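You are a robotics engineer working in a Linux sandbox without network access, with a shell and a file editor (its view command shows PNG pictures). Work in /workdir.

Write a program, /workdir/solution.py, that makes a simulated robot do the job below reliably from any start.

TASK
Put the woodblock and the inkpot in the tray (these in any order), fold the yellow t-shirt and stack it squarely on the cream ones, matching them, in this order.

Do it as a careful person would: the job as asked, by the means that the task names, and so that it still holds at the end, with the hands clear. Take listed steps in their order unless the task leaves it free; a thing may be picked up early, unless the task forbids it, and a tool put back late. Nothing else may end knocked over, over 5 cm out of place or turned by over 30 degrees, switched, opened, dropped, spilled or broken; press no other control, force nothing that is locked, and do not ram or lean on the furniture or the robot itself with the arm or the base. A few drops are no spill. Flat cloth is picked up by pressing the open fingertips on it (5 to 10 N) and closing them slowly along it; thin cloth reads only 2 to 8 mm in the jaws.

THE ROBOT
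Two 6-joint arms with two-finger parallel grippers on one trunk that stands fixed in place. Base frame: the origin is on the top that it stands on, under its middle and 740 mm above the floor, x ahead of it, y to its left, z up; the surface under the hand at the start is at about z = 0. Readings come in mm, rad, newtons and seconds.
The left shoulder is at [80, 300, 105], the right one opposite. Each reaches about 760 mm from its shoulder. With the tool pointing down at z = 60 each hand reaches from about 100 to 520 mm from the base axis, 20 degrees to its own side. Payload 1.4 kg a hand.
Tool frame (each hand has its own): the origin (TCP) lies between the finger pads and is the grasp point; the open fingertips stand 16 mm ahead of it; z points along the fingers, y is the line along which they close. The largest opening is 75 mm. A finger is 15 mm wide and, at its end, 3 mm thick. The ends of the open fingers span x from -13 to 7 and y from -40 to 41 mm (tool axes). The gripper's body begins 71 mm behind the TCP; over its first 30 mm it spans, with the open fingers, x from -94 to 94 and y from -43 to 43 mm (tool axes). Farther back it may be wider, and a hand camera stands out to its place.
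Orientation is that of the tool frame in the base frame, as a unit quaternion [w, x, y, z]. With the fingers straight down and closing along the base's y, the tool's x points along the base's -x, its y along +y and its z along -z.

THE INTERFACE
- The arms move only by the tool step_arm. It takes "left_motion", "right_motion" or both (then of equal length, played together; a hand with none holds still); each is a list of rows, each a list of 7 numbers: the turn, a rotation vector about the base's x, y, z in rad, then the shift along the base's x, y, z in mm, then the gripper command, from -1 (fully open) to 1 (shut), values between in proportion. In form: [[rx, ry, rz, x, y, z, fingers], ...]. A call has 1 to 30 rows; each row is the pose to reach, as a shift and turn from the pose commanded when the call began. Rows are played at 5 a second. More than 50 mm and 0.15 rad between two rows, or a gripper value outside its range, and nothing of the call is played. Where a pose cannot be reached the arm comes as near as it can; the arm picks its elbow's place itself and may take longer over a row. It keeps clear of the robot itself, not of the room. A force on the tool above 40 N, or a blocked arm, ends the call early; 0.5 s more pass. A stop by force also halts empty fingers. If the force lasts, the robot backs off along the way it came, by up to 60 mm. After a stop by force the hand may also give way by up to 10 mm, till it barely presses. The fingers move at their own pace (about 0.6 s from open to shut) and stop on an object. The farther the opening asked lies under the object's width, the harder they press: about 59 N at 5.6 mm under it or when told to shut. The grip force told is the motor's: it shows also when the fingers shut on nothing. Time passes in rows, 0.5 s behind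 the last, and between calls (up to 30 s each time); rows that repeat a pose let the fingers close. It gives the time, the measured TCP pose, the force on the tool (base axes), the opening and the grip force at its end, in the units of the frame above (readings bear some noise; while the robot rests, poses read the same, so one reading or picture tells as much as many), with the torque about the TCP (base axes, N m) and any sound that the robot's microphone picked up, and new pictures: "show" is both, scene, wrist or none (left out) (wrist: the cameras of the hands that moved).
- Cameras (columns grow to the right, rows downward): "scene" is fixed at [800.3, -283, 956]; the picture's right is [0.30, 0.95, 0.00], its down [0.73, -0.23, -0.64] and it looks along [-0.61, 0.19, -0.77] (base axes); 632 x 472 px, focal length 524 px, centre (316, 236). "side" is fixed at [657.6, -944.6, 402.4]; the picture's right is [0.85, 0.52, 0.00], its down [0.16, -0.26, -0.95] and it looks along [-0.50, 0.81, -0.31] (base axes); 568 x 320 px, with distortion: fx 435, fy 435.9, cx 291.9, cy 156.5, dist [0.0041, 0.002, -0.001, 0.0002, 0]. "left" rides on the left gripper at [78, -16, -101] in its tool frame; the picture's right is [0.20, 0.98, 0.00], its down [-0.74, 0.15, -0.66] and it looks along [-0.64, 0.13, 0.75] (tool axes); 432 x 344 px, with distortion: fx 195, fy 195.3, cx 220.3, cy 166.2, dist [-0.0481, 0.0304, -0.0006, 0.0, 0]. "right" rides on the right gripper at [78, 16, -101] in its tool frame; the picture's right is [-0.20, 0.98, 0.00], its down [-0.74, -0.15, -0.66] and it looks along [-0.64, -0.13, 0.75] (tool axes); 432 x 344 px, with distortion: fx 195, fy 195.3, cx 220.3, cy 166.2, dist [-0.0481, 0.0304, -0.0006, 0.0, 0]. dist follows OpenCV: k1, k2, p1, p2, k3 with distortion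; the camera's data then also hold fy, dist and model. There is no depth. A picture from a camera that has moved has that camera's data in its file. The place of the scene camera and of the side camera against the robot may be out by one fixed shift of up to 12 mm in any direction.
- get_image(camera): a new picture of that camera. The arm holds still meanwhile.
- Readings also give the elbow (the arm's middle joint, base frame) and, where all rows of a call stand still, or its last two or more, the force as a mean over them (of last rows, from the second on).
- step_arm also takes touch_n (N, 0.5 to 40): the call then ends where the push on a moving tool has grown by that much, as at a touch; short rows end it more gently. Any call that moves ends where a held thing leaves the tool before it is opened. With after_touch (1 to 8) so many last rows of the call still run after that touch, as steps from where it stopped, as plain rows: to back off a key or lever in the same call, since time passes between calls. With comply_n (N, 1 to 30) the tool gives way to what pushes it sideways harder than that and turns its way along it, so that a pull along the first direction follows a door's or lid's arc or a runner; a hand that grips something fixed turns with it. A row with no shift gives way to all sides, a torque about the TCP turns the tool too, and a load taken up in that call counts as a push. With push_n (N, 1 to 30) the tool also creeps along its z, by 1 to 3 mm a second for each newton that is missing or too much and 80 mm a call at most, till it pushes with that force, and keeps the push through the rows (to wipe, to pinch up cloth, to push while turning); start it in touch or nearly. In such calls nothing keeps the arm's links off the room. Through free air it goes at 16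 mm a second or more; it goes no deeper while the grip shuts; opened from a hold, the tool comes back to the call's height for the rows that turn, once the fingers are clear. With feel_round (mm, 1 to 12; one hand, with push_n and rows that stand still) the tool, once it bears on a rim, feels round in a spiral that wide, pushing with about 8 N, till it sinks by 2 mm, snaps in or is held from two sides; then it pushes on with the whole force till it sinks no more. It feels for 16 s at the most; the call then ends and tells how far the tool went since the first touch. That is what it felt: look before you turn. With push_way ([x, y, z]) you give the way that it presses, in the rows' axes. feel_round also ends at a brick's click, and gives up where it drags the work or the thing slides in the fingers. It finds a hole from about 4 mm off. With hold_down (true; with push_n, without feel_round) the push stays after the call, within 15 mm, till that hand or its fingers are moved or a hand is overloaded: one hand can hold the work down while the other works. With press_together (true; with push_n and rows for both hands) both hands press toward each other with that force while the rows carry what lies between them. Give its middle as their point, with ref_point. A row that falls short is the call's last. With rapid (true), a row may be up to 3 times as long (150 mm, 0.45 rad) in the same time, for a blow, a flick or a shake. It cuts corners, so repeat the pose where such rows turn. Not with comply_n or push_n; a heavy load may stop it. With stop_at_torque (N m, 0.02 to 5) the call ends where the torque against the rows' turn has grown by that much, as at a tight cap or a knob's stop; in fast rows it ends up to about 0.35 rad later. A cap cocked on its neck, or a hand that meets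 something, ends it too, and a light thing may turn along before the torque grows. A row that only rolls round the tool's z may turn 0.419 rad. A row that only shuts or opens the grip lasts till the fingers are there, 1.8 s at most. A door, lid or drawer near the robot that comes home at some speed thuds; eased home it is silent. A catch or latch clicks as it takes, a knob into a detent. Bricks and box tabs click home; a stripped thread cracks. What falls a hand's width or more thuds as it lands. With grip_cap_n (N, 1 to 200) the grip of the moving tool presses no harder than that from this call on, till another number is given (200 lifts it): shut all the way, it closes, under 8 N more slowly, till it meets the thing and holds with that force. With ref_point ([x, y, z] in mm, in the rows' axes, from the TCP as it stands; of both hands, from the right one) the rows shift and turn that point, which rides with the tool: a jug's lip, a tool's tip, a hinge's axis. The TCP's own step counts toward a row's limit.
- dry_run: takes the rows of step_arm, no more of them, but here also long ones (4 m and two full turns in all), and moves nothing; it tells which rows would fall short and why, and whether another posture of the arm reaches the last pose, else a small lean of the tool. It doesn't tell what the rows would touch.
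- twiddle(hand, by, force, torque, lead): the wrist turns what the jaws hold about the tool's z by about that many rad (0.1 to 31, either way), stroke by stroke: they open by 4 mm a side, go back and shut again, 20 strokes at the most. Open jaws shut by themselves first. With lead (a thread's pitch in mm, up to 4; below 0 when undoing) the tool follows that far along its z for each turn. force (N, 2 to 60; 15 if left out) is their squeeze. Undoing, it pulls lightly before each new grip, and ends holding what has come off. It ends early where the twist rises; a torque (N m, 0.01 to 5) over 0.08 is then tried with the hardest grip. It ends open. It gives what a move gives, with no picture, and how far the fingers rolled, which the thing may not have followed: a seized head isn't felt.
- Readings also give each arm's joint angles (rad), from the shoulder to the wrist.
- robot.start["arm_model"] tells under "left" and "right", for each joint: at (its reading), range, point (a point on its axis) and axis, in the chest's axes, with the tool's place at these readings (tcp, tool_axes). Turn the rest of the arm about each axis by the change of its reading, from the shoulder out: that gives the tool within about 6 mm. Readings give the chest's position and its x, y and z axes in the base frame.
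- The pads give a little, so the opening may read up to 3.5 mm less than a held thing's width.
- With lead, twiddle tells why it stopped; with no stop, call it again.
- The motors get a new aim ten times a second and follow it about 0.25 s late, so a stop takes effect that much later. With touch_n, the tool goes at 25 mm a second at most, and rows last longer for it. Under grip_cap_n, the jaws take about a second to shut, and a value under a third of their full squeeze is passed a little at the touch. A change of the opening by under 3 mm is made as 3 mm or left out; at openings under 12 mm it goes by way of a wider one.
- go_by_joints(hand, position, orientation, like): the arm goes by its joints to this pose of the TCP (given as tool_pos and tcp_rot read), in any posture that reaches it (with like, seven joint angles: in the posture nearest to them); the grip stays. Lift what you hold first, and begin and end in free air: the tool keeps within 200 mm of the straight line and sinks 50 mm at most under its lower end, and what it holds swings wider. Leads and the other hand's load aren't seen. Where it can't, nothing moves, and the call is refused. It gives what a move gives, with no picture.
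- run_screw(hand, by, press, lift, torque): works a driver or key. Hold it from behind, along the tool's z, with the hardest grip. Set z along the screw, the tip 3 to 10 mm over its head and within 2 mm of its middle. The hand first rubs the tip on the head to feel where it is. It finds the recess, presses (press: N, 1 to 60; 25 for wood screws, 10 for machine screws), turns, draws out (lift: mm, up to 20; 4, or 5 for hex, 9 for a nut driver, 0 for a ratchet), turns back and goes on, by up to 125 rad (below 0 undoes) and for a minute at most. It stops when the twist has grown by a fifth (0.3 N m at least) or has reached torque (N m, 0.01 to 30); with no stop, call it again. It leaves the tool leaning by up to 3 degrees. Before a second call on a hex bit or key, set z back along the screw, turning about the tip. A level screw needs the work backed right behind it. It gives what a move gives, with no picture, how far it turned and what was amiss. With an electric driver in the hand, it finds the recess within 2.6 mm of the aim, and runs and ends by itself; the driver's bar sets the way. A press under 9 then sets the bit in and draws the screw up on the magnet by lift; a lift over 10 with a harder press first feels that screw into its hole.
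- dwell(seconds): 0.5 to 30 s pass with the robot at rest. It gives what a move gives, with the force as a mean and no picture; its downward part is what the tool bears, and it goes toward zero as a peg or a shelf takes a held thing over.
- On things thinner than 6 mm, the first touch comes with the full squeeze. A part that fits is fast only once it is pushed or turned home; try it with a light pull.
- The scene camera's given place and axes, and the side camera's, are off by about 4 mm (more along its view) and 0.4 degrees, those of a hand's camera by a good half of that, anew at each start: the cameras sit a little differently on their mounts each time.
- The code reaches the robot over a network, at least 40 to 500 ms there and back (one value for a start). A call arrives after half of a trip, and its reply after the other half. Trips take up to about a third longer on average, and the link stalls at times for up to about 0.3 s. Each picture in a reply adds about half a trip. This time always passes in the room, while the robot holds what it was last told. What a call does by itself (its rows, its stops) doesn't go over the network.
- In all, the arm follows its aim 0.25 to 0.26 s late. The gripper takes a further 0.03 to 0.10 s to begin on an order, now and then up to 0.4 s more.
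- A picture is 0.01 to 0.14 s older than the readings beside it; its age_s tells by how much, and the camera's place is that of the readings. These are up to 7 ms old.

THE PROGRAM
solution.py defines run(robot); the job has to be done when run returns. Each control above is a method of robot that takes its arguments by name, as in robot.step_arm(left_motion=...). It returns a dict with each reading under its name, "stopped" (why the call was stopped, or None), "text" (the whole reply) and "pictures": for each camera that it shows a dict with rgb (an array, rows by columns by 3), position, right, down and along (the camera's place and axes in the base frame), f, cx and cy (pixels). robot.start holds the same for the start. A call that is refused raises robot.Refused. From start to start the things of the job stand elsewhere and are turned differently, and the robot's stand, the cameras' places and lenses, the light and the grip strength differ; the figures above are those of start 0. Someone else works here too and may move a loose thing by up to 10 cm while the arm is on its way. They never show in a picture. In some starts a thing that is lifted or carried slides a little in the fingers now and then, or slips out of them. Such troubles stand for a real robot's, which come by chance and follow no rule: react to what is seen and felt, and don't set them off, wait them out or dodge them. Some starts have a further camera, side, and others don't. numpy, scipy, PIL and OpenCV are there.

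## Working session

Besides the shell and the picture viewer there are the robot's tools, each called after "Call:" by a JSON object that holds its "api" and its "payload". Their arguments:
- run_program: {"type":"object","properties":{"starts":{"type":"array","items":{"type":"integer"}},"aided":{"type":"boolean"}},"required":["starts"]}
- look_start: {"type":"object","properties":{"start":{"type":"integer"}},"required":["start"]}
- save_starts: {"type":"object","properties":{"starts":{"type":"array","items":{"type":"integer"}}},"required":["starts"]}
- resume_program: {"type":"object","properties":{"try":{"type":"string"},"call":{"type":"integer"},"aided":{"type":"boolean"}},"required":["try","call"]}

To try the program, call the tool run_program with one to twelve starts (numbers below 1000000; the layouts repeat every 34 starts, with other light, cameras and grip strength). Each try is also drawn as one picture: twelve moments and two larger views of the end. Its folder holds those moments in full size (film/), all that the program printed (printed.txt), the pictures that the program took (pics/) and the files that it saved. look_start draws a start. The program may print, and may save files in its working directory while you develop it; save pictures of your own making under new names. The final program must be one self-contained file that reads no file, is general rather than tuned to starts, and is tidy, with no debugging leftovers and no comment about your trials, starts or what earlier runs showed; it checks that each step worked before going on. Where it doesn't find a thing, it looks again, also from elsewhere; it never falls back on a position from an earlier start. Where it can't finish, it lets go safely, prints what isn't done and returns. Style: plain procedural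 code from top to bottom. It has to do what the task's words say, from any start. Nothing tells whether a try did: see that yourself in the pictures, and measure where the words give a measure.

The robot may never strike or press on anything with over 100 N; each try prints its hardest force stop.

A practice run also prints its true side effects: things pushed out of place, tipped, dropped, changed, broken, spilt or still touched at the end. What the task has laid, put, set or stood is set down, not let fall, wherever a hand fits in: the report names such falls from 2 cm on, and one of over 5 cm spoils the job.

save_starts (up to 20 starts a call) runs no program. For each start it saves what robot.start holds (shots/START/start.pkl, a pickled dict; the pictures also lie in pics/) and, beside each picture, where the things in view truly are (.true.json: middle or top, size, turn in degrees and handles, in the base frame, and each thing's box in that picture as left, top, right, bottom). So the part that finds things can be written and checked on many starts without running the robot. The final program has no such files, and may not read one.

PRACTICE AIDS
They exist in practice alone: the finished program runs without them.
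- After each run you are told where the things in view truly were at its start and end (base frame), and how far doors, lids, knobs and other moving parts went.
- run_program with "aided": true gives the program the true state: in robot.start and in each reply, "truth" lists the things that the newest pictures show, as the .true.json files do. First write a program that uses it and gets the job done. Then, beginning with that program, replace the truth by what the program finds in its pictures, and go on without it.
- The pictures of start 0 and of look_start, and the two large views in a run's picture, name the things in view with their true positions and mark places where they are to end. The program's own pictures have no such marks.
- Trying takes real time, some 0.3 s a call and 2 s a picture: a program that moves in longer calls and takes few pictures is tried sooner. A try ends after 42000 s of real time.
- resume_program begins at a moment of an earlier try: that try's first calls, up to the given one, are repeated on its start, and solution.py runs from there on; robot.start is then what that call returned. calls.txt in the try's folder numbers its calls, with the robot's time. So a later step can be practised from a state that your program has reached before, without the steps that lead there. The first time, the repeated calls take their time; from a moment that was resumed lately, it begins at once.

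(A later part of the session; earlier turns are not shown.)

```bash
cd /workdir; cat src/p_probe.py
```

```text
# ---------------------------------------------------------------- probe
import pickle,time,os
LOG=[];TRUTH={};TAG=['start'];VAR={}
class Spy:
    def __init__(s,robot): s.r=robot;s.start=robot.start;s.Refused=robot.Refused;s.keep(robot.start,None)
    def keep(s,r,args):
        for x in r.get('truth') or []:
            n=x['name']
            if n=='tray' and 'top' in x: n='traytop'
            if n.startswith('folded'): n='cream%d'%(x['centre'][2]>30)
            TRUTH[n]=x
        q={k:v for k,v in r.items() if k!='pictures'};q['cams']={c:{k:v for k,v in p.items() if k!='rgb'} for c,p in (r.get('pictures') or {}).items()}
        LOG.append(dict(tag=TAG[0],args=args,r=q,wall=time.time(),strain=now.pop('strain',None),opening=dict(now.get('opening',{}))))
        with open('log.pkl','wb') as f: pickle.dump(LOG,f)
        if r.get('stopped') or 'out of reach' in r.get('text','') and TAG[0]!='dry': print('STOP',TAG[0],r.get('stopped'),[l[:170] for l in r['text'].split('\n') if 'out of reach' in l])
        r=dict(r);r.setdefault('pictures',{});return r
    def step_arm(s,**k): return s.keep(s.r.step_arm(**k),k)
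    def get_image(s,**k): return s.keep(s.r.get_image(**k),k)
    def dry_run(s,**k): return s.keep(s.r.dry_run(**k),k)
def tag(t): TAG[0]=t
def note(*a): LOG[-1].setdefault('notes',[]).append(a)
def say(*a): note(*a);print(*[np.round(x,1) if isinstance(x,(float,np.ndarray,np.floating)) else x for x in a])
def side():
    if 'side' in now['robot'].start['pictures']: now['robot'].get_image(camera='side')

def press_and_close(hands,force,style):
    rows={}
    for hand in hands:
        tip,axes,w=tip_of(hand),tool_axes(hand),now['opening'][hand]
        if style==0: ws=[w]*4+list(np.linspace(w,0,6)[1:]);js=[0]*9
        elif style==1: ws=[w]*3+list(np.linspace(w,0,7)[1:])+[0];js=[0,0,0]+[.4,-.4]*3+[0]
        else: ws=[w]*3+[w*.6,w*.25,0];js=[0]*6
        rows[hand]=[(tip+j*axes[:,0]*[1,1,0],axes,o) for o,j in zip(ws,js)]
    t=now['time_s'];play(rows,push_n=force,push_way=[0,0,-1],show='wrist')
    say(TAG[0],round(now['time_s']-t),*[now[h+'_grip_width'] for h in hands])

def pinch(name,spots,shirt,z_edge,guess,force=7,slack=20,z0=0):
    """spots: hand -> (point, closing, opening)"""
    for attempt in range(2):
        cost,yaws,leans=best_grips({h:grip_options(h,(*p,z0),yaws_for(h,p,c,slack)) for h,(p,c,o) in spots.items()});note(spots,cost,yaws,leans);tag(name+'_hover')
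        move({h:swing(h,(*spots[h][0],110+z0/2),yaws[h],spots[h][2])+[(*spots[h][0],36+z0)] for h in spots},500,leans,1,show='wrist')
        offs={h:np.zeros(2) if shirt is None else hand_offset(h,shirt,z_edge[h],guess)-guess for h in spots};note(name,'offs',[offs[h].round().tolist() for h in spots],'cost',cost,[int(v) for v in leans.values()])
        tag(name+'_down');move({h:[(*(spots[h][0]+np.clip(offs[h],-10,10)/2),7+z0)] for h in spots},100,leans,show='wrist')
        tag(name+'_pinch');press_and_close(list(spots),force,VAR['style'] if attempt==0 else 0)
        if all(now[h+'_grip_width']>1 for h in spots): return True
        tag(name+'_again');let_go(list(spots))
    raise Trouble(name)

def stow(name,slot,pile):
    h='left';tr=TRUTH['tray'];tf=(*tr['centre'][:2],tr['yaw']%180)
    for attempt in range(4):
        x=TRUTH[name];c=np.array(x['centre'][:2])
        if name=='inkpot': opts=[(grip_options(h,(*c,6),yaws_for(h,c,radial(h,c)+90,40))[0][:3],42)]
        else: opts=[(grip_options(h,(*c,4),yaws_for(h,c,x['yaw']+d,0))[0][:3],w) for d,w in((90,36),(0,48))]
        (cost,yaw,lean),w=min(opts,key=lambda o:o[0][0]+(o[1]==48)*.6);z=10 if name=='inkpot' else 2;L={h:lean};note(name,cost,yaw,lean,w)
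        tag(name+'_hover');move({h:swing(h,(*c,TRAVEL),yaw,75)+[(*c,62)]},500,L,1,show='both')
        if np.linalg.norm(c-TRUTH[name]['centre'][:2])>5: say(name,'moved');continue
        tag(name+'_down');move({h:[(*c,z+3)]},150,L,1,show='wrist')
        tag(name+'_grip');play({h:[(tip_of(h),tool_axes(h),0)]*2},grip_cap_n=40,show='wrist');z=tip_of(h)[2];wd=now['left_grip_width']
        g=placed(tf,slot,0);y2=min([radial(h,g)+wrap(tf[2]-90+k-radial(h,g)) for k in(0,180)],key=lambda y:abs(y-radial(h,g)))
        tag(name+'_carry');ok=move({h:[(*c,z+20),(*c,z+40),(*placed(tf,135,-15),z+40,y2),(*g,z+40)]},160,L,1,show='both')
        if not ok or now['left_grip_width']<20: say(name,'lost',TRUTH[name]['centre']);let_go([h],75);tag('relook');clear_view(pile+[0,150,0],400,500,['left']);continue
        tag(name+'_set');move({h:[(*g,z+10)]},80,L,1,show='wrist');z2=tip_of(h)[2]
        tag(name+'_let');let_go([h],w+12);note(name,'lean',lean,'w',w,wd,'z',z,z2,'f',now['left_force']);return

def fold_place(board,side):
    X,Y,A=np.meshgrid(np.arange(220,420,10.),np.arange(-520,60,10.),np.arange(-10,41,5.),indexing='ij')
    def at(s,v): a=np.radians(A);return np.stack([X+s*np.cos(a)-v*np.sin(a),Y+s*np.sin(a)+v*np.cos(a)],-1)
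    reach=lambda h,s,v:np.linalg.norm(at(s,v)-BASE[h][:2],axis=-1);over=lambda v,k:(np.maximum(v,0)/k)**2
    front=max(480,placed(board,180,0)[0])
    cost=over(reach('left',*{'A':(158,78*side),'B':(5,76*side),'C':(165,120)}[VAR['how']])-560,30)+over(reach('left',-50,100)-560,30)+over(205-reach('right',5,88*side),12)+over(reach('right',5,88*side)-440,20)
    cost+=over(200-reach('right',-50,-100),20)+over(150-reach('right',-50,100),25)+over(at(178,-165)[...,0]-front+10,25)+over(at(178,165)[...,0]-front+10,25)
    for s,v in((178,175),(90,225),(-30,175)): cost+=over(in_frame(board,at(s,v))[...,1]+120,15)
    cost+=((A-board[2]+20*(VAR['how']=='B'))/(60 if VAR['how']!='B' else 15))**2+(in_frame(board,at(0,0))[...,1]/500)**2
    k=np.unravel_index(cost.argmin(),cost.shape);return np.array([X[k],Y[k],A[k]])

def probe_dry(k):
    """how near to its base the right hand can go"""
    h='right';hd=[-30,-60][k%2];tag('dry0');move({h:swing(h,(*(BASE[h][:2]+260*unit(hd)),170),hd,75)},500);tag('dry')
    for lean,roll in [[(0,0),(-10,0),(-20,0)],[(-30,0),(-40,0),(10,0)],[(0,80),(0,-80),(-20,30)]][k//2%3]:
        rs=np.arange(220,90,-5.);A=attitude(hd+roll,lean,0);tips=[np.array([*(BASE[h][:2]+r*unit(hd)),3]) for r in rs]
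        now['robot'].dry_run(right_motion=[[*Rotation.from_matrix(A@tool_axes(h).T).as_rotvec().tolist(),*(t-TIP*A[:,2]-now[h+'_tool_pos']).tolist(),0] for t in tips]);note('near',hd,lean,roll,rs,[float(arm_shape(h,t,A)[0]) for t in tips])

CAMS={19:710,15:620,13:4,1:674,3:854,18:-38,26:-89,25:1099,6:735,17:810,24:873,9:-138}
def run(robot):
    now.update(robot.start);now.update(robot=Spy(robot),opening={h:75. for h in HANDS},scene=robot.start['pictures']['scene'])
    try: job()
    except Exception as e:
        import traceback;print('TROUBLE',repr(e)[:200],traceback.extract_tb(e.__traceback__)[1].lineno)
    with open('log.pkl','wb') as f: pickle.dump(LOG,f)

def job():
    me=min(CAMS,key=lambda k:abs(CAMS[k]-now['scene']['position'][0]));k=list(CAMS).index(me)
    VAR.update(how=os.environ.get('HOW') or 'AAAACACCCCAA'[k],drag=int(me not in(19,13,18)),style=[2,0,2][k%3],inset=[8,14,4,8][k%4],v=[108,108,98][k%3],v1=[220,220,150,220][k%4],force=[7,10][k%2],fin=[16,16,26][k//2%3],v2=[200,140][k//6]);say('me',me,*VAR.values())
    b=TRUTH['stock board'];board=np.array([*b['centre'][:2],b['yaw']%180-90]);b=TRUTH['cream1'];pile=np.array([*b['centre'][:2],b['yaw']%180-90])
    tag('look0');clear_view(board+[0,100,0],400,500);probe_dry(k)
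    stow('inkpot',-40,pile);stow('woodblock',40,pile)
    play({'left':[(tip_of('left')+[0,0,1],tool_axes('left'),49)]},grip_cap_n=200)
    y=TRUTH['yellow t-shirt'];oc=np.array(y['own_corners']);ad=heading_of(oc[2]-oc[3])-heading_of([144,-145]);heap=np.array([*y['centre'][:2],ad])
    tag('look1');shirt=shirt_map(clear_view(heap,400,400),4)
    C=placed(heap,80,-76);pinch('cuff',{'right':(C,ad-30+90,36)},None,None,None,slack=30)
    edge=placed(board,0,-110)[1];T=np.array([320,max(min(edge-30,40),C[1]+150)]);yaw=here('right')[3];y2=max(-95,radial('right',T)-100)
    w1=C+60*unit(95 if C[0]>230 or C[1]>-300 else 50);w2=np.array([335,max(w1[1]+30,T[1]-130)]);w3=T-[0,45]
    if VAR['drag']: T[0]=255;w2=np.array([350,max(w1[1]+30,T[1]-150)]);w3=T+[28,-36];y2=max(-95,radial('right',T)-100)
    note('drag',C,w1,w2,T,yaw,y2)
    tag('drag');move({'right':[(*C,134),(*w1,134),(*w2,134,(yaw+y2)/2),(*w3,125,y2),(*T,8)]},250,{'right':0},show='scene')
    tag('drag_let');let_go(['right'])
    tag('look2');shirt=shirt_map(clear_view((T[0]-40,T[1]-200,0),300,450),4);misfit,collar=find_collar(shirt);neck=np.array(TRUTH['yellow t-shirt']['neck'][:2])
    guess=neck-placed(collar,6,0) if not os.environ.get('Q') else now['robot'].r.err[:2];say('collar',misfit,collar,'guess',guess)
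    if np.linalg.norm(guess)>35: raise Trouble('no collar')
    spots={}
    for h,v in(('left',VAR['v']),('right',-VAR['v'])):
        u=edge_along(shirt,placed(collar,0,v),collar[2],60);u0=10+(VAR['v']-67)*.58;u=u0 if not abs(u-u0)<15 else u;note('edge',h,u)
        spots[h]=(placed(collar,u+VAR['inset'],v)+guess,collar[2],32)
    pinch('shoulder',spots,shirt,{'left':4,'right':4},guess)
    sd=-1 if pile[1]>200 else 1;O=fold_place(board,sd);sep=np.linalg.norm(tip_of('left')[:2]-tip_of('right')[:2])+8;note('O',O,'sep',sep)
    mid=(tip_of('left')[:2]+tip_of('right')[:2])/2;turn=O[2]-collar[2];yaws={h:here(h)[3]+turn for h in HANDS}
    way=lambda pts:{h:[(*placed(O,s,v*sep/2),z,yaws[h]) for s,z in pts] for h,v in(('left',1),('right',-1))}
    w=way([(40,300),(-20,455),(-50,440)])
    tag('hang');move({h:[(*tip_of(h)[:2],90)]+w[h] for h in HANDS},300,wait=3,show='both');side()
    y=TRUTH['yellow t-shirt'];note('hang',[(tip_of(h).round().tolist(),now[h+'_grip_width']) for h in HANDS],np.array(y['own_corners']).tolist())
    leans=best_grips({h:grip_options(h,way([(0,0)])[h][0][:3],[(yaws[h],0)]) for h in HANDS})[2]
    tag('half');move(way([(-15,390),(215,168),(215,163),(10,14),(0,6)]),VAR['v1'],leans,show='wrist')
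    O2=np.array([*(tip_of('left')[:2]+tip_of('right')[:2])/2,heading_of(tip_of('left')-tip_of('right'))-90]);note('O2',O2,tip_of('left'),tip_of('right'))
    tag('half_let');let_go(HANDS)
    z0=0;how=VAR['how']
    for rnd in range(2):
        tag('look3');shirt=shirt_map(clear_view((*placed(O2,65,0),O2[2]),300,420),8+z0);side();y=TRUTH['yellow t-shirt'];F=O2-[*guess,0]
        vs=np.array([-120,-70,0,70,120] if not z0 else [-30,0,40,80,110])
        far=np.array([300-edge_along(shirt,placed(F,300,v),F[2]+180,250) for v in vs]);near=np.array([edge_along(shirt,placed(F,-120,v),F[2],200)-120 for v in(-100,-54,0,54,100)])
        note('half far',far,'near',near,'hem,cuffs,neck',in_frame(O2,y['own_corners']+[y['neck']]).round().tolist(),y['top_z'])
        ok=np.isfinite(far);slope,s1=np.polyfit(vs[ok],far[ok],1) if ok.sum()>1 else (0,180)
        if rnd or in_frame(O2,y['neck'])[0]<-16 and how!='C': break
        spots={h:(placed(O2,s1+slope*v-14,v),O2[2],40) for h,v in(('left',120),('right',-120))};pinch('fold',spots,shirt,{'left':10,'right':10},guess,VAR['force'])
        O3=O2
        if how=='C': O3=np.array([*placed(pile,-78,-45*sd),pile[2]]);z0=48
        yaws={h:here(h)[3]+O3[2]-O2[2] for h in HANDS};way=lambda F,pts:{h:[(*placed(F,s,v*124),z,yaws[h]) for s,z in pts] for h,v in(('left',1),('right',-1))}
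        leans=best_grips({h:grip_options(h,way(O3,[(178,z0)])[h][0][:3],[(yaws[h],0)]) for h in HANDS})[2]
        tag('refold_hang');move({h:[w[:3] for w in way(O2,[(s1-20,50),(s1-90,170),(40,260+z0)])[h]]+way(O3,[(-35,275+z0),(-50,255+z0)])[h] for h in HANDS},300,wait=3,show='both');side()
        tag('refold');move(way(O3,[(-45,212+z0),(160,22+z0),(170,7+z0)]),220,leans,show='wrist');tag('refold_let');let_go(HANDS);O2=O3
    s0,v0=in_frame(O2,y['neck'])-[6,0];s_r=max(s0+48,min(in_frame(O2,y['own_corners'][:2])[:,0].max()+22,s0+70));s_l=s1+slope*80*sd
    if how=='A': s_l-=VAR['fin'];spots={'left':(placed(O2,s_l,v0+78*sd),O2[2],40),'right':(placed(O2,s_r,v0+88*sd),O2[2]+90,45)}
    if how=='B': s_l,s_r=s_r-6,s_l-27;spots={'left':(placed(O2,s_l,v0+76*sd),O2[2],36),'right':(placed(O2,s_r,v0+88*sd),O2[2]+90,45)}
    if how=='C': s_l-=27;spots={'left':(placed(O2,s_l,v0+88*sd),O2[2]+90,45),'right':(placed(O2,s_r,v0+88*sd),O2[2]+90,45)}
    note('side',s0,s1,s_r,s_l)
    pinch('side',spots,shirt,{'left':8+z0,'right':8+z0},guess,VAR['force'],15,z0)
    m=(s0+s1)/2;along={'left':s_l-m,'right':s_r-m};yaws={h:here(h)[3]+pile[2]-O2[2] for h in HANDS}
    way=lambda pts:{h:[(*placed(pile,along[h],s*sd),48+z,yaws[h]) for s,z in pts] for h in HANDS}
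    w=way([(90,350)]);tag('hang2')
    move({h:[(*tip_of(h)[:2],60+z0),(*(tip_of(h)[:2]+(60 if how=='B' else -50)*sd*unit(O2[2]+90)),250),(*(tip_of(h)[:2]*.6+np.array(w[h][0][:2])*.4),398)]+w[h] for h in HANDS},250,wait=4,show='both');side()
    y=TRUTH['yellow t-shirt'];note('hang2',[(tip_of(h).round().tolist(),now[h+'_grip_width']) for h in HANDS],np.array(y['own_corners']).tolist())
    tag('final');move(way([(70,319),(-100,168),(-100,164),(64,19),(66,12)] if sd>0 else [(60,309),(-30,229),(-65,174),(-50,114),(64,19),(66,12)]),VAR['v2'],show='both');note('tips',[[*in_frame(pile,tip_of(h)).round().tolist(),round(tip_of(h)[2])] for h in HANDS])
    tag('final_let');let_go(HANDS,35)
    tag('look4');clear_view(pile,330,300);side();y=TRUTH['yellow t-shirt'];say('end',in_frame(pile,y['corners']+[y['neck']]).round().tolist(),y['top_z'])
    tag('look5');p=placed(pile,60,0);move({'left':swing('left',(*p,190),radial('left',p),40)},500,show='wrist')
```

```bash
cd /workdir; cat dev/sim.py; cat dev/ctx.py; cat dev/t7.py; cat dev/lab.py; cat dev/two.sh
```

```text
"""stand-in robot: kinematics, lag, the local cloth and flat-shaded pictures"""
import sys,os,pickle,json,time,numpy as np,cv2
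sys.path.insert(0,'/workdir/dev')
import util,kin,lab,cloth
from lab import HANDS as LH,A3,tick,boxtris,X,V,at
from kin import Rot,Rz
HS=('left','right')
CLOTH=not os.environ.get('NOCLOTH')
class Sim:
    class Refused(Exception): pass
    def __init__(s,i,g):
        s.g=g;s.s0=util.start(i);s.T=util.things(i);s.t=0;s.n=0;s.i=i;s.ims=[];s.dragged=False;s.held={};s.worst={}
        s.c={h:(np.array(s.s0[h+'_tool_pos']),Rot.from_quat(np.roll(s.s0[h+'_tcp_rot'],-1)).as_matrix(),75.) for h in HS}
        b=s.T['stock board'];p=s.T['cream1'];s.front=480 if b['centre'][0]<310 else 530 if b['centre'][0]<355 else 580
        cloth.material(*[(15,.5,.6),(13,.8,.4),(17,.4,.8)][int(os.environ.get('MAT',0))])
        lab.world(s.front,(*p['centre'][:2],p['yaw']-90));s.err=np.random.RandomState(i).randn(3)*[6,6,2]
        cloth.flat(np.array(s.T['yellow t-shirt']['centre'][:2])-[100,0],0);c=X[:,:2].mean(0);X[:,:2]=c+(X[:,:2]-c)*.5
        for h in LH.values(): h['at']=[]
        s.start=s.rep(['scene','left','right'])
    def balls(s,h): p,R,_=s.c[h];return s.g['arm_shape'](h,p+16*R[:,2],R)[1]
    def picture(s,name):
        c={k:v for k,v in s.s0['pictures'][name].items() if k!='rgb'};H,W=s.s0['pictures'][name]['rgb'].shape[:2]
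        if name in HS:
            p,R,_=s.c[name];p0=np.array(s.s0[name+'_tool_pos']);R0=Rot.from_quat(np.roll(s.s0[name+'_tcp_rot'],-1)).as_matrix();M=R@R0.T
            c.update(position=p+M@(c['position']-p0),**{k:M@c[k] for k in('right','down','along')})
        c['dist']=None;t=dict(c);t['position']=c['position']+(s.err if name=='scene' else 0)
        def project(A): d=A-t['position'];z=d@t['along'];return np.c_[util.proj(t,A),np.where(z>5,1/np.maximum(z,1),-1)]
        B=[]
        for n,col in(('stock board',(205,170,120)),('cream1',(235,230,215)),('cream0',(235,230,215)),('tray',(70,100,160)),('inkpot',(50,110,75)),('woodblock',(205,165,115))):
            x=s.T[n];B.append(boxtris(np.array(x['centre']),np.array(x['size'])/2,x['yaw'],col))
        im,m,z=cloth.draw(project,t['position'],W,H,(np.vstack([b[0] for b in B]),np.vstack([b[1] for b in B])))
        v,u=np.mgrid[:H,:W];ray=((u-t['cx'])/t['f'])[...,None]*t['right']+((v-t['cy'])/t.get('fy',t['f']))[...,None]*t['down']+t['along']
        P=t['position']+ray*(t['position'][2]/np.maximum(-ray[...,2],1e-3))[...,None];im[~m]=np.where((P[...,0]<s.front)[...,None],(132,142,126),(110,75,50))[~m]
        for h in HS:
            if h==name: continue
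            for b,r in zip(s.balls(h),s.g['RADII']):
                q=project(b[None])[0]
                if q[2]>0: im[((u-q[0])**2+(v-q[1])**2<(r*t['f']*q[2])**2)&(z<q[2])]=(55,55,58)
        c['rgb']=np.clip(im,0,255).astype(np.uint8);return c
    def rep(s,cams=(),text=''):
        r=dict(time_s=s.t,stopped=None,text=text,pictures={c:s.picture(c) for c in cams})
        for h,(p,R,w) in s.c.items():
            r[h+'_tool_pos']=list(p);r[h+'_tcp_rot']=list(np.roll(Rot.from_matrix(R).as_quat(),1));r[h+'_force']=[0,0,0];r[h+'_mean force']=[0,0,0]
            r[h+'_grip_width']=max(w,min(s.T[s.held[h][0]]['size'][:2])-2 if h in s.held else 4 if LH[h[0]]['at'] or not(CLOTH and s.dragged) else 0)
        y=s.T['yellow t-shirt']
        if s.dragged:
            rect=cv2.boxPoints(cv2.minAreaRect(X[:,:2].astype(np.float32)))
            y=dict(name=y['name'],centre=X[:,:3].mean(0).tolist(),own_corners=[at(*a).round().tolist() for a in((440,-166),(440,166),(150,222),(150,-222))],neck=((at(0,60)+at(0,-60)+at(12,0))/3).tolist(),top_z=float(X[:,2].max()),corners=[[*map(float,q),0] for q in rect])
        r['truth']=[x for n,x in s.T.items() if n!='yellow t-shirt']+[y]
        if 'scene' in cams or 'side' in cams: tg=s.g.get('TAG',[s.n])[0];lab.shot('','x' if 'hang' in tg else 't',520);s.ims.append((tg,lab.IMS[-1] if 'scene' in cams else None))
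        return r
    def get_image(s,camera): s.t+=.3;return s.rep([camera])
    def dry_run(s,**k): return s.rep()
    def grab(s,h,p,R,w):
        z0=p[2]+16*R[2,2];c0=p+16*R[:,2];H=LH[h[0]];J=[];ex=R[:,0]*[1,1,0];ex/=np.linalg.norm(ex);ey=R[:,1];up=A3(0,0,1)
        for x in(-6,5):
            for k in(-1,0,1):
                c=c0+x*ex+k*w/2*ey;hs=cloth.hits(c);n=len(hs)
                for j,(z,t,wt) in enumerate(hs):
                    cur=A3(c[0],c[1],z);m=n-1-j;q1=c0+x*ex+(k*(1.6+2.2*m)*ey+(1.5+2*m)*up if k else (w/2-1+2.2*m)*up);qp=c+(1.2+2.1*m)*up
                    a=[t,wt,R.T@(cur-p),cur];H['at'].append(a);J.append((a,a[2].copy(),R.T@(q1-p),R.T@(qp-p),k))
        return J
    def step_arm(s,left_motion=None,right_motion=None,rapid=False,push_n=None,show='none',**kw):
        s.n+=1;M={h:m for h,m in zip(HS,(left_motion,right_motion)) if m};n=len(left_motion or right_motion);text='';tag=s.g.get('TAG',[s.n])[0]
        assert all(len(m)==n for m in M.values()) and 1<=n<=30 and not(rapid and push_n)
        seq={}
        for h,m in M.items():
            p0,R0,w0=s.c[h];seq[h]=[s.c[h]];k=3 if rapid else 1
            for row in m:
                p=p0+row[3:6];R=Rot.from_rotvec(row[:3]).as_matrix()@R0;lp,lR,_=seq[h][-1]
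                assert np.linalg.norm(p-lp)<=50*k and Rot.from_matrix(R@lR.T).magnitude()<=.15*k and abs(row[6])<=1,(h,tag,np.linalg.norm(p-lp),Rot.from_matrix(R@lR.T).magnitude(),row[6])
                q,mg=kin.ik(h,p,R)
                if mg<0: s.worst[tag,h,'unreach']=min(s.worst.get((tag,h,'unreach'),0),round(mg,2))
                dq=np.abs(q-kin.ik(h,lp,lR)[0]).max()
                if dq>.62: s.worst[tag,h,'jump']=max(s.worst.get((tag,h,'jump'),0),round(dq,2))
                seq[h].append((p,R,37.5*(1-row[6])))
        for k in range(1,n+1):
            for h in M: s.c[h]=seq[h][k]
            d=s.g['gap'](s.balls('left'),s.g['RADII'],s.balls('right'),s.g['RADII'])
            if d<15: s.worst[tag,'gap']=min(s.worst.get((tag,'gap'),99),round(d))
        live=CLOTH and s.dragged
        for h in M:
            p,R,w=s.c[h];tip=p+16*R[:,2]
            if h in s.held:
                nm,off,dy=s.held[h];s.T[nm]['centre']=(tip+R@off).tolist();s.T[nm]['yaw']=dy+np.degrees(np.arctan2(R[1,1],R[0,1]))
                if w>20: del s.held[h];s.T[nm]['centre'][2]=10+s.T[nm]['size'][2]/2
            elif w<1 and not push_n and seq[h][0][2]>20:
                for nm in('inkpot','woodblock'):
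                    if np.linalg.norm(tip-s.T[nm]['centre'])<30: s.held[h]=(nm,R.T@(s.T[nm]['centre']-tip),s.T[nm]['yaw']-np.degrees(np.arctan2(R[1,1],R[0,1])))
        if push_n:
            J=[]
            for h in M:
                p,R,w=s.c[h];p=p.copy();p[2]=-16*R[2,2]+(48 if s.g['in_frame'](np.array([*s.T['cream1']['centre'][:2],0]),p).__abs__().max()<112 and abs(p[1]-s.T['cream1']['centre'][1])<105 else 0);s.c[h]=(p,R,w);LH[h[0]].update(p=p,R=R)
                if live and w<1: J+=s.grab(h,p,R,seq[h][0][2])
            for u in np.arange(1,7)/6*live:
                for a,q0,q1,qp,k in J: a[2][:]=q0+(qp-q0)*u
                if live: tick()
            for u in np.arange(1,25)/24*live:
                for a,q0,q1,qp,k in J: a[2][:]=qp+(q1-qp)*(u if k else np.sqrt(1-(1-u)**2))
                if live: tick()
        elif live and any(LH[h[0]]['at'] for h in HS):
            ts=np.clip((np.arange(1,6*n+16)[:,None]-np.arange(3,11))/6,0,n)
            for T in ts:
                for h in M:
                    p=np.mean([seq[h][min(int(t),n-1)][0]*(1-(t-min(int(t),n-1)))+seq[h][min(int(t),n-1)+1][0]*(t-min(int(t),n-1)) for t in T],0);t=T.mean();k=min(int(t),n-1)
                    R=Rot.from_rotvec(Rot.from_matrix(seq[h][k+1][1]@seq[h][k][1].T).as_rotvec()*(t-k)).as_matrix()@seq[h][k][1];LH[h[0]].update(p=p,R=R)
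                    if seq[h][k][2]>15: LH[h[0]]['at']=[]
                tick()
        if not s.dragged and 'right' in M and seq['right'][0][2]<1 and s.c['right'][2]>15:
            s.dragged=True;tip=s.c['right'][0];f='/tmp/dragged.npy'
            if not os.path.exists(f):
                lab.world(2000,(-900,0,0));cloth.flat((0,0),0);lab.wait(.5);lab.pinch((400,120,0),(400,-120,0));lab.go((330,90,250),(330,-90,250));lab.go((260,60,50),(260,-100,50));lab.let();lab.wait(1);lab.save(f);p=s.T['cream1'];lab.world(s.front,(*p['centre'][:2],p['yaw']-90))
            lab.load(f);X[:,:2]-=(at(0,56)+at(0,-56))[:2]/2;X[:,:3]=X[:,:3]@Rz(np.radians(-10)).T+[tip[0]-110,tip[1]-205,0]
        if not CLOTH and s.dragged and len(M)==2 and seq['right'][0][2]<1 and s.c['right'][2]>15:
            a,b=[s.c[h][0] for h in HS];ang=np.arctan2(*(a-b)[1::-1])-np.pi/2;cloth.flat((0,0),0);X[:,0]=np.minimum(X[:,0],436-X[:,0])-44;X[:,1]=np.clip(X[:,1],-190,190);X[:,:3]=X[:,:3]@Rz(ang).T+(a+b)/2*[1,1,0]
        s.t+=n*.2+.8
        return s.rep({'both':['scene',*M],'scene':['scene'],'wrist':list(M),'none':[]}[show],text)
if __name__=='__main__':
    from mont import mont
    src=open('/workdir/solution.py').read();os.makedirs('/tmp/fk%d'%os.getpid(),exist_ok=True);os.chdir('/tmp/fk%d'%os.getpid());ims=[];labs=[]
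    for i in map(int,sys.argv[1:]):
        g={};exec(compile(src,'solution.py','exec'),g);f=Sim(i,g);t=time.time()
        if os.environ.get('Q'): g['print']=lambda *a,**k:print(*a) if a[0] in('TROUBLE','O') else None
        g['run'](f);p=f.T['cream1']
        print('start',i,'time',round(f.t,1),'calls',f.n,'cpu',round(time.time()-t,1),f.worst,lab.fmt(lab.judge(p['centre'],p['yaw']-90)) if CLOTH and np.median(X[:,2])>45 else '')
        print('   strain',{(e['tag'],h[0]):max(v) for e in g.get('LOG',[]) for h,v in (e['strain'] or {}).items() if max(v)>2.5})
        for tg,im in f.ims:
            if tg in os.environ.get('TAGS','look3 hang2').split() and im is not None: ims.append(im);labs.append('%d %s'%(i,tg))
        if CLOTH: lab.shot('end','t',330);ims.append(lab.IMS[-1]);labs.append('end');k=-len(ims)%4;ims+=[0*ims[-1]]*k;labs+=['']*k
    if CLOTH: mont(ims,os.environ.get('OUT','/workdir/pics/m.png'),4,240,labs)
    os.system('rm -rf /tmp/fk%d'%os.getpid())
"""the program's functions, with the readings of a logged call"""
import sys;sys.path.insert(0,'/workdir/dev');import util,numpy as np,cv2,glob
from mont import mont
def prog(f='/workdir/solution.py'):
    g={};exec(compile(open(f).read(),f,'exec'),g);return g
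def parts(*ns):
    g={};exec(compile(''.join(open(f).read() for n in ns for f in glob.glob('/workdir/src/%s_*.py'%n)),'parts','exec'),g);return g
def begin(g,s):
    now=g['now'];now.clear();now.update(s);now['opening']={'left':75.,'right':75.};now['scene']=s['pictures']['scene']
    if 'table_hues' in g: now['table']={c:g['table_hues'](s['pictures'][c]) for c in('scene','left','right')};now['scene shift']=np.zeros(3)
def pic(run,i,L,n,cam):
    fs=sorted(glob.glob(f'/workdir/runs/{run:03d}_start{i}/pics/*_{cam}.png'));k=sum(cam in e['r']['cams'] for e in L[:n])
    return dict(L[n]['r']['cams'][cam],rgb=cv2.imread(fs[k])[...,::-1].copy())
def at(g,run,i,tag,k=-1):
    """sets now[] to the state after that call; returns the log entry"""
    L=util.log(run,i);idx=tag if isinstance(tag,int) else [n for n,e in enumerate(L) if e['tag']==tag and (e['r']['cams'] or 'left_tool_pos' in e['r'])][k];now=g['now']
    begin(g,dict(L[0]['r'],pictures={c:pic(run,i,L,0,c) for c in L[0]['r']['cams']}))
    for e in L[:idx+1]: now.update({a:b for a,b in e['r'].items() if a!='cams'})
    now['pictures']={c:pic(run,i,L,idx,c) for c in L[idx]['r']['cams']};now['opening']=L[idx].get('opening');now.update(L[idx].get('state',{}));return L[idx]
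def pose(x,k=90): return np.array([*x['centre'][:2],x['yaw']%180-k])
"""C-direct: half fold on the pile, then the side folds"""
from lab import *
import sys,os
MAT=[(15,.5,.6),(12,.6,.6),(17,.4,.8),(13,.8,.4)];mi=int(sys.argv[1]);material(*MAT[mi]);px,py=400,0
def run(f,pts,v=220):
    """f(*pt)->(tip left, tip right, rotvec deg)"""
    pts=np.array(pts,float);d=np.r_[0,np.cumsum(np.linalg.norm(np.diff(pts,axis=0),axis=1)+1e-3)];n=int(d[-1]/v*30)+1
    Q=np.stack([np.interp(np.r_[np.zeros(5),np.linspace(0,d[-1],n),np.full(5,d[-1])],d,pts[:,k]) for k in range(pts.shape[1])],1)
    Q=np.stack([np.convolve(Q[:,k],np.ones(6)/6,'valid') for k in range(Q.shape[1])],1)
    for q in Q:
        o=f(*q)
        for k,h in enumerate('lr'):
            H=HANDS[h];H['R']=Rot.from_rotvec(np.radians(o[2])).as_matrix()@H['R0'];H['p']=A3(*o[k])-16*H['R'][:,2]
        tick()
def grab(l,r,w):
    pinch(l,r,w=w)
    for H in HANDS.values(): H['R0']=H['R']
def half(v=135,sh=-40,s0=20,far=262,zf=182,end=44,sp=220,ins=8):
    f='/tmp/H%d_%d_%d.npy'%(mi,v,ins);x=px-114;u=np.interp(v,[56,142,246],[0,42,122])+ins
    world(2000,(-900,0,0));flat((x,py+sh),0);wait(.3);grab((x+u,py+sh+v,0),(x+u,py+sh-v,0),32)
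    F=lambda s,z,t:((x+s,py+sh+v+3,z),(x+s,py+sh-v-3,z),(0,-t,0))
    run(F,[(u,0,0),(200,300,30),(150,480,55),(s0-30,480,55)],350);world(2000,(px,py,0));wait(1.2);shot('hang','b',520)
    z0=48+440-u-14
    run(F,[(s0-30,480,55),(s0-15,z0+10,55),(s0,z0-5,55),(far,48+zf,30),(far,45+zf,30),(end+12,48+22,0),(end,48+8,0)],sp);let();wait(.3);shot('half','t',480)
    hem=[at(440,k)[0]-x for k in(-160,-88,0,88,160)];print('  hem',np.round(hem),'neck',round(at(0,56)[0]-x),'fold',round(X[:,0].max()-x),'top',round(X[:,2].max()-48))
def sides(sn=66,sf=27,v=88,w=45,pts=None,sp=200,sd=1):
    x0,x1=at(0,56)[0],X[abs(X[:,1]-py)<60,0].max();yc=(at(0,56)[1]+at(0,-56)[1])/2+sd*v;m=(x0+x1)/2
    grab((x1-sf,yc,90),(x0+sn,yc,90),w);xf,xn=x1-sf-m+px,x0+sn-m+px
    F=lambda s,z,t=0:((xf+2,py+sd*s,48+z),(xn-2,py+sd*s,48+z),(0,-t,0));y0=sd*(yc-py)
    run(F,[(y0,0),(y0-20,100),(0,300),(90,350)],300);wait(1);shot('hang2','y',450)
    run(F,[(90,350)]+(pts or [(70,319),(-105,168),(-105,164),(78,22),(82,12)]),sp);let();wait(.3)
if __name__=='__main__':
  for k,(a,b) in enumerate(eval(sys.argv[2])):
    half(**a);sides(**b);shot(str(k),'tx',330);print(mi,k,fmt(judge((px,py))))
  done(5,'/tmp/o%d.png'%(mi%2))
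"""strategy bench: two point-like hands on the local shirt"""
from cloth import *
import cloth
from mont import mont
from scipy.spatial.transform import Rotation as Rot
from kin import *
A3=lambda *a:np.array(a,float)
def tool(yaw,tilt=0): return Rz(np.radians(yaw))@Ry(-np.radians(tilt))@DOWN
HANDS={h:dict(p=A3(0,0,900),R=DOWN,at=[]) for h in 'lr'};IMS=[];LAB=[];EXTRA=[None]
def boxtris(c,h,yaw,col):
    v=np.array([[x,y,z] for x in(-1,1) for y in(-1,1) for z in(-1,1)])*h@Rz(np.radians(yaw)).T+c
    f=[(1,3,7,5,1),(0,1,3,2,.7),(4,5,7,6,.8),(0,1,5,4,.6),(2,3,7,6,.75)]
    return np.array([v[[q[0],q[k],q[k+1]]] for q in f for k in(1,2)]),np.array([np.array(col)*q[4] for q in f for k in(1,2)])
def world(front=530,pile=(380,30,0)):
    B=[((front-1000,0,-50),(1000,2000,50),0,15,F[0]),((pile[0],pile[1],22),(114,94,26),pile[2],8,F[1])]
    boxes(B);t=[boxtris(B[0][0],B[0][1],0,(120,150,125)),boxtris(B[1][0],B[1][1],B[1][3-1],(235,230,220))];EXTRA[0]=(np.vstack([x[0] for x in t]),np.vstack([x[1] for x in t]))
def tick():
    k=0
    for H in HANDS.values():
        for t,w,q,cur in H['at']:
            new=H['p']+H['R']@q;AT[k]=4*t;AW[k]=[*w,1/(w@w)];AP[k,:3]=cur;AV[k,:3]=(new-cur)/50;cur[:]=new;k+=1
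    K[2]=k;advance(5)
def wait(s):
    for _ in range(round(s*30)): tick()
def go(l=None,r=None,v=250,dl=None,dr=None):
    """straight moves; dl, dr: rotation vectors (deg)"""
    G={h:(HANDS[h]['p'].copy(),HANDS[h]['R'],A3(*p),np.radians(d if d is not None else [0,0,0])) for h,p,d in(('l',l,dl),('r',r,dr)) if p is not None}
    n=int(max(np.linalg.norm(g[2]-g[0]) for g in G.values())/v*30)+3;s=0
    ts=np.convolve(np.r_[np.zeros(4),np.arange(1,n+1)/n,np.ones(4)],np.ones(5)/5,'valid')
    for s in ts:
        for h,(p0,R0,p1,d) in G.items(): HANDS[h]['p']=p0+(p1-p0)*s;HANDS[h]['R']=Rot.from_rotvec(d*s).as_matrix()@R0
        tick()
def pinch(l=None,r=None,w=45,layers=99):
    """l, r: (x, y, heading of closing line)"""
    J=[]
    for h,a in(('l',l),('r',r)):
        if a is None: continue
        R=tool(a[2]-90);p=A3(a[0],a[1],0);hs=hits(p);z0=hs[-1][0]-1 if hs else 0;p[2]=z0+16;HANDS[h].update(p=p,R=R,at=[])
        for x in(-6,5):
            for s in(-1,0,1):
                c=p+R@[x,s*w/2,0];hs=hits(c)[:layers];n=len(hs)
                for k,(z,t,wt) in enumerate(hs):
                    cur=A3(c[0],c[1],z);q0=R.T@(cur-p);m=n-1-k
                    q1=A3(x,s*(1.6+2.2*m),16-1.5-2*m) if s else A3(x,0,16-w/2+1-2.2*m)
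                    HANDS[h]['at'].append([t,wt,q0.copy(),cur]);J.append((HANDS[h]['at'][-1],q0,q1,A3(x,s*w/2,16-1.2-2.1*m),s))
    for u in np.arange(1,7)/6:
        for a,q0,q1,qp,s in J: a[2][:]=q0+(qp-q0)*u
        tick()
    for u in np.arange(1,25)/24:
        for a,q0,q1,qp,s in J: a[2][:]=qp+(q1-qp)*(u if s else np.sqrt(1-(1-u)**2))
        tick()
def let(hs='lr'):
    for h in hs: HANDS[h]['at']=[]
    wait(.8)
def shot(tag,kind='t',mm=650):
    c=(X[:,:3].min(0)+X[:,:3].max(0))/2
    for k in kind: IMS.append(view(c,*{'t':((0,0,-1),(-1,0,0)),'o':((-1,.6,-.55),(0,0,1)),'b':((1,-.5,-.4),(0,0,1)),'x':((-1,0,-.12),(0,0,1)),'y':((0,1,-.12),(0,0,1)),'n':((1,0,-.12),(0,0,1))}[k],mm=mm,n=320,extra=EXTRA[0]));LAB.append(tag)
def done(cols=6,out='/workdir/pics/m.png'): mont(IMS,out,cols,320,LAB)
def at(u,v): return X[near(u,v),:3].astype(float)
def save(f): np.save(f,X)
def load(f): X[:]=np.load(f);V[:]=0
def height(c,yaw=0,n=200):
    """height map (2 mm cells, rows along the axis) and the u,v,face seen there"""
    R=Rz(np.radians(yaw))
    def project(A): A=(A-[c[0],c[1],0])@R;return np.stack([n/2+A[:,1]/2,n/2+A[:,0]/2,(A[:,2]+1000)/1000],1)
    _,m,z=draw(project,A3(c[0],c[1],5000),n,n);t=IB[:n*n].reshape(n,n,4)[...,2].astype(int)*m
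    return np.where(m,z*1000-1000,0),m,UVT[t]
def judge(c,yaw=0,z0=48):
    z,m,uv=height(c,yaw);r,k=np.nonzero(m);x,y=(r-100)*2.,(k-100)*2.;inner=cv2.erode(m.astype(np.uint8),np.ones((15,15)))>0
    g=np.hypot(*np.gradient(z,2));A=(X[:,:3]-[c[0],c[1],0])@Rz(np.radians(yaw));nk=(A[near(0,60)]+A[near(0,-60)])/2
    ys=[y[(x>a)&(x<a+30)] for a in(-90,60)]
    return dict(W=np.ptp(y),L=np.ptp(x),y0=y.min(),y1=y.max(),x0=x.min(),x1=x.max(),wn=np.ptp(ys[0]),wf=np.ptp(ys[1]),fill=100*m.sum()*4/np.ptp(x)/np.ptp(y),neck=nk[1]-(y.min()+y.max())/2,top=z.max()-z0,med=np.median(z[m])-z0,sd=z[inner].std(),steep=100*(g[inner]>.58).mean())
def fmt(d): return ' '.join('%s %.0f'%kv for kv in d.items())
def path(f,pts,v=200):
    """smooth run through (s,z) points; f(s,z)->(left,right)"""
    pts=np.array(pts,float);d=np.r_[0,np.cumsum(np.linalg.norm(np.diff(pts[:,:2],axis=0),axis=1)+1e-3)];n=int(d[-1]/v*30)+1
    Q=np.stack([np.interp(np.r_[np.zeros(5),np.linspace(0,d[-1],n),np.full(5,d[-1])],d,pts[:,k]) for k in range(pts.shape[1])],1)
    Q=np.stack([np.convolve(Q[:,k],np.ones(6)/6,'valid') for k in range(Q.shape[1])],1);R0={h:HANDS[h]['R'] for h in 'lr'}
    for q in Q:
        o=f(*q)
        for k,h in enumerate('lr'):
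            HANDS[h]['p']=A3(*o[k])
            if len(o)>2: HANDS[h]['R']=Rot.from_rotvec(np.radians(o[2])).as_matrix()@R0[h]
        tick()
#!/bin/bash
# two.sh script mat0 mat1 args
s=$1;a=$2;b=$3;shift 3
(python3 $s $a "$@" >/tmp/a.txt 2>&1 & python3 $s $b "$@" >/tmp/b.txt 2>&1; wait); cat /tmp/a.txt /tmp/b.txt
python3 -c "
import cv2,numpy as np
a=np.hstack([cv2.imread('/tmp/o%d.png'%k) for k in (0,1)]);k=min(1,1800/a.shape[1]);cv2.imwrite('/workdir/pics/m.png',cv2.resize(a,None,fx=k,fy=k,interpolation=cv2.INTER_AREA))"
```

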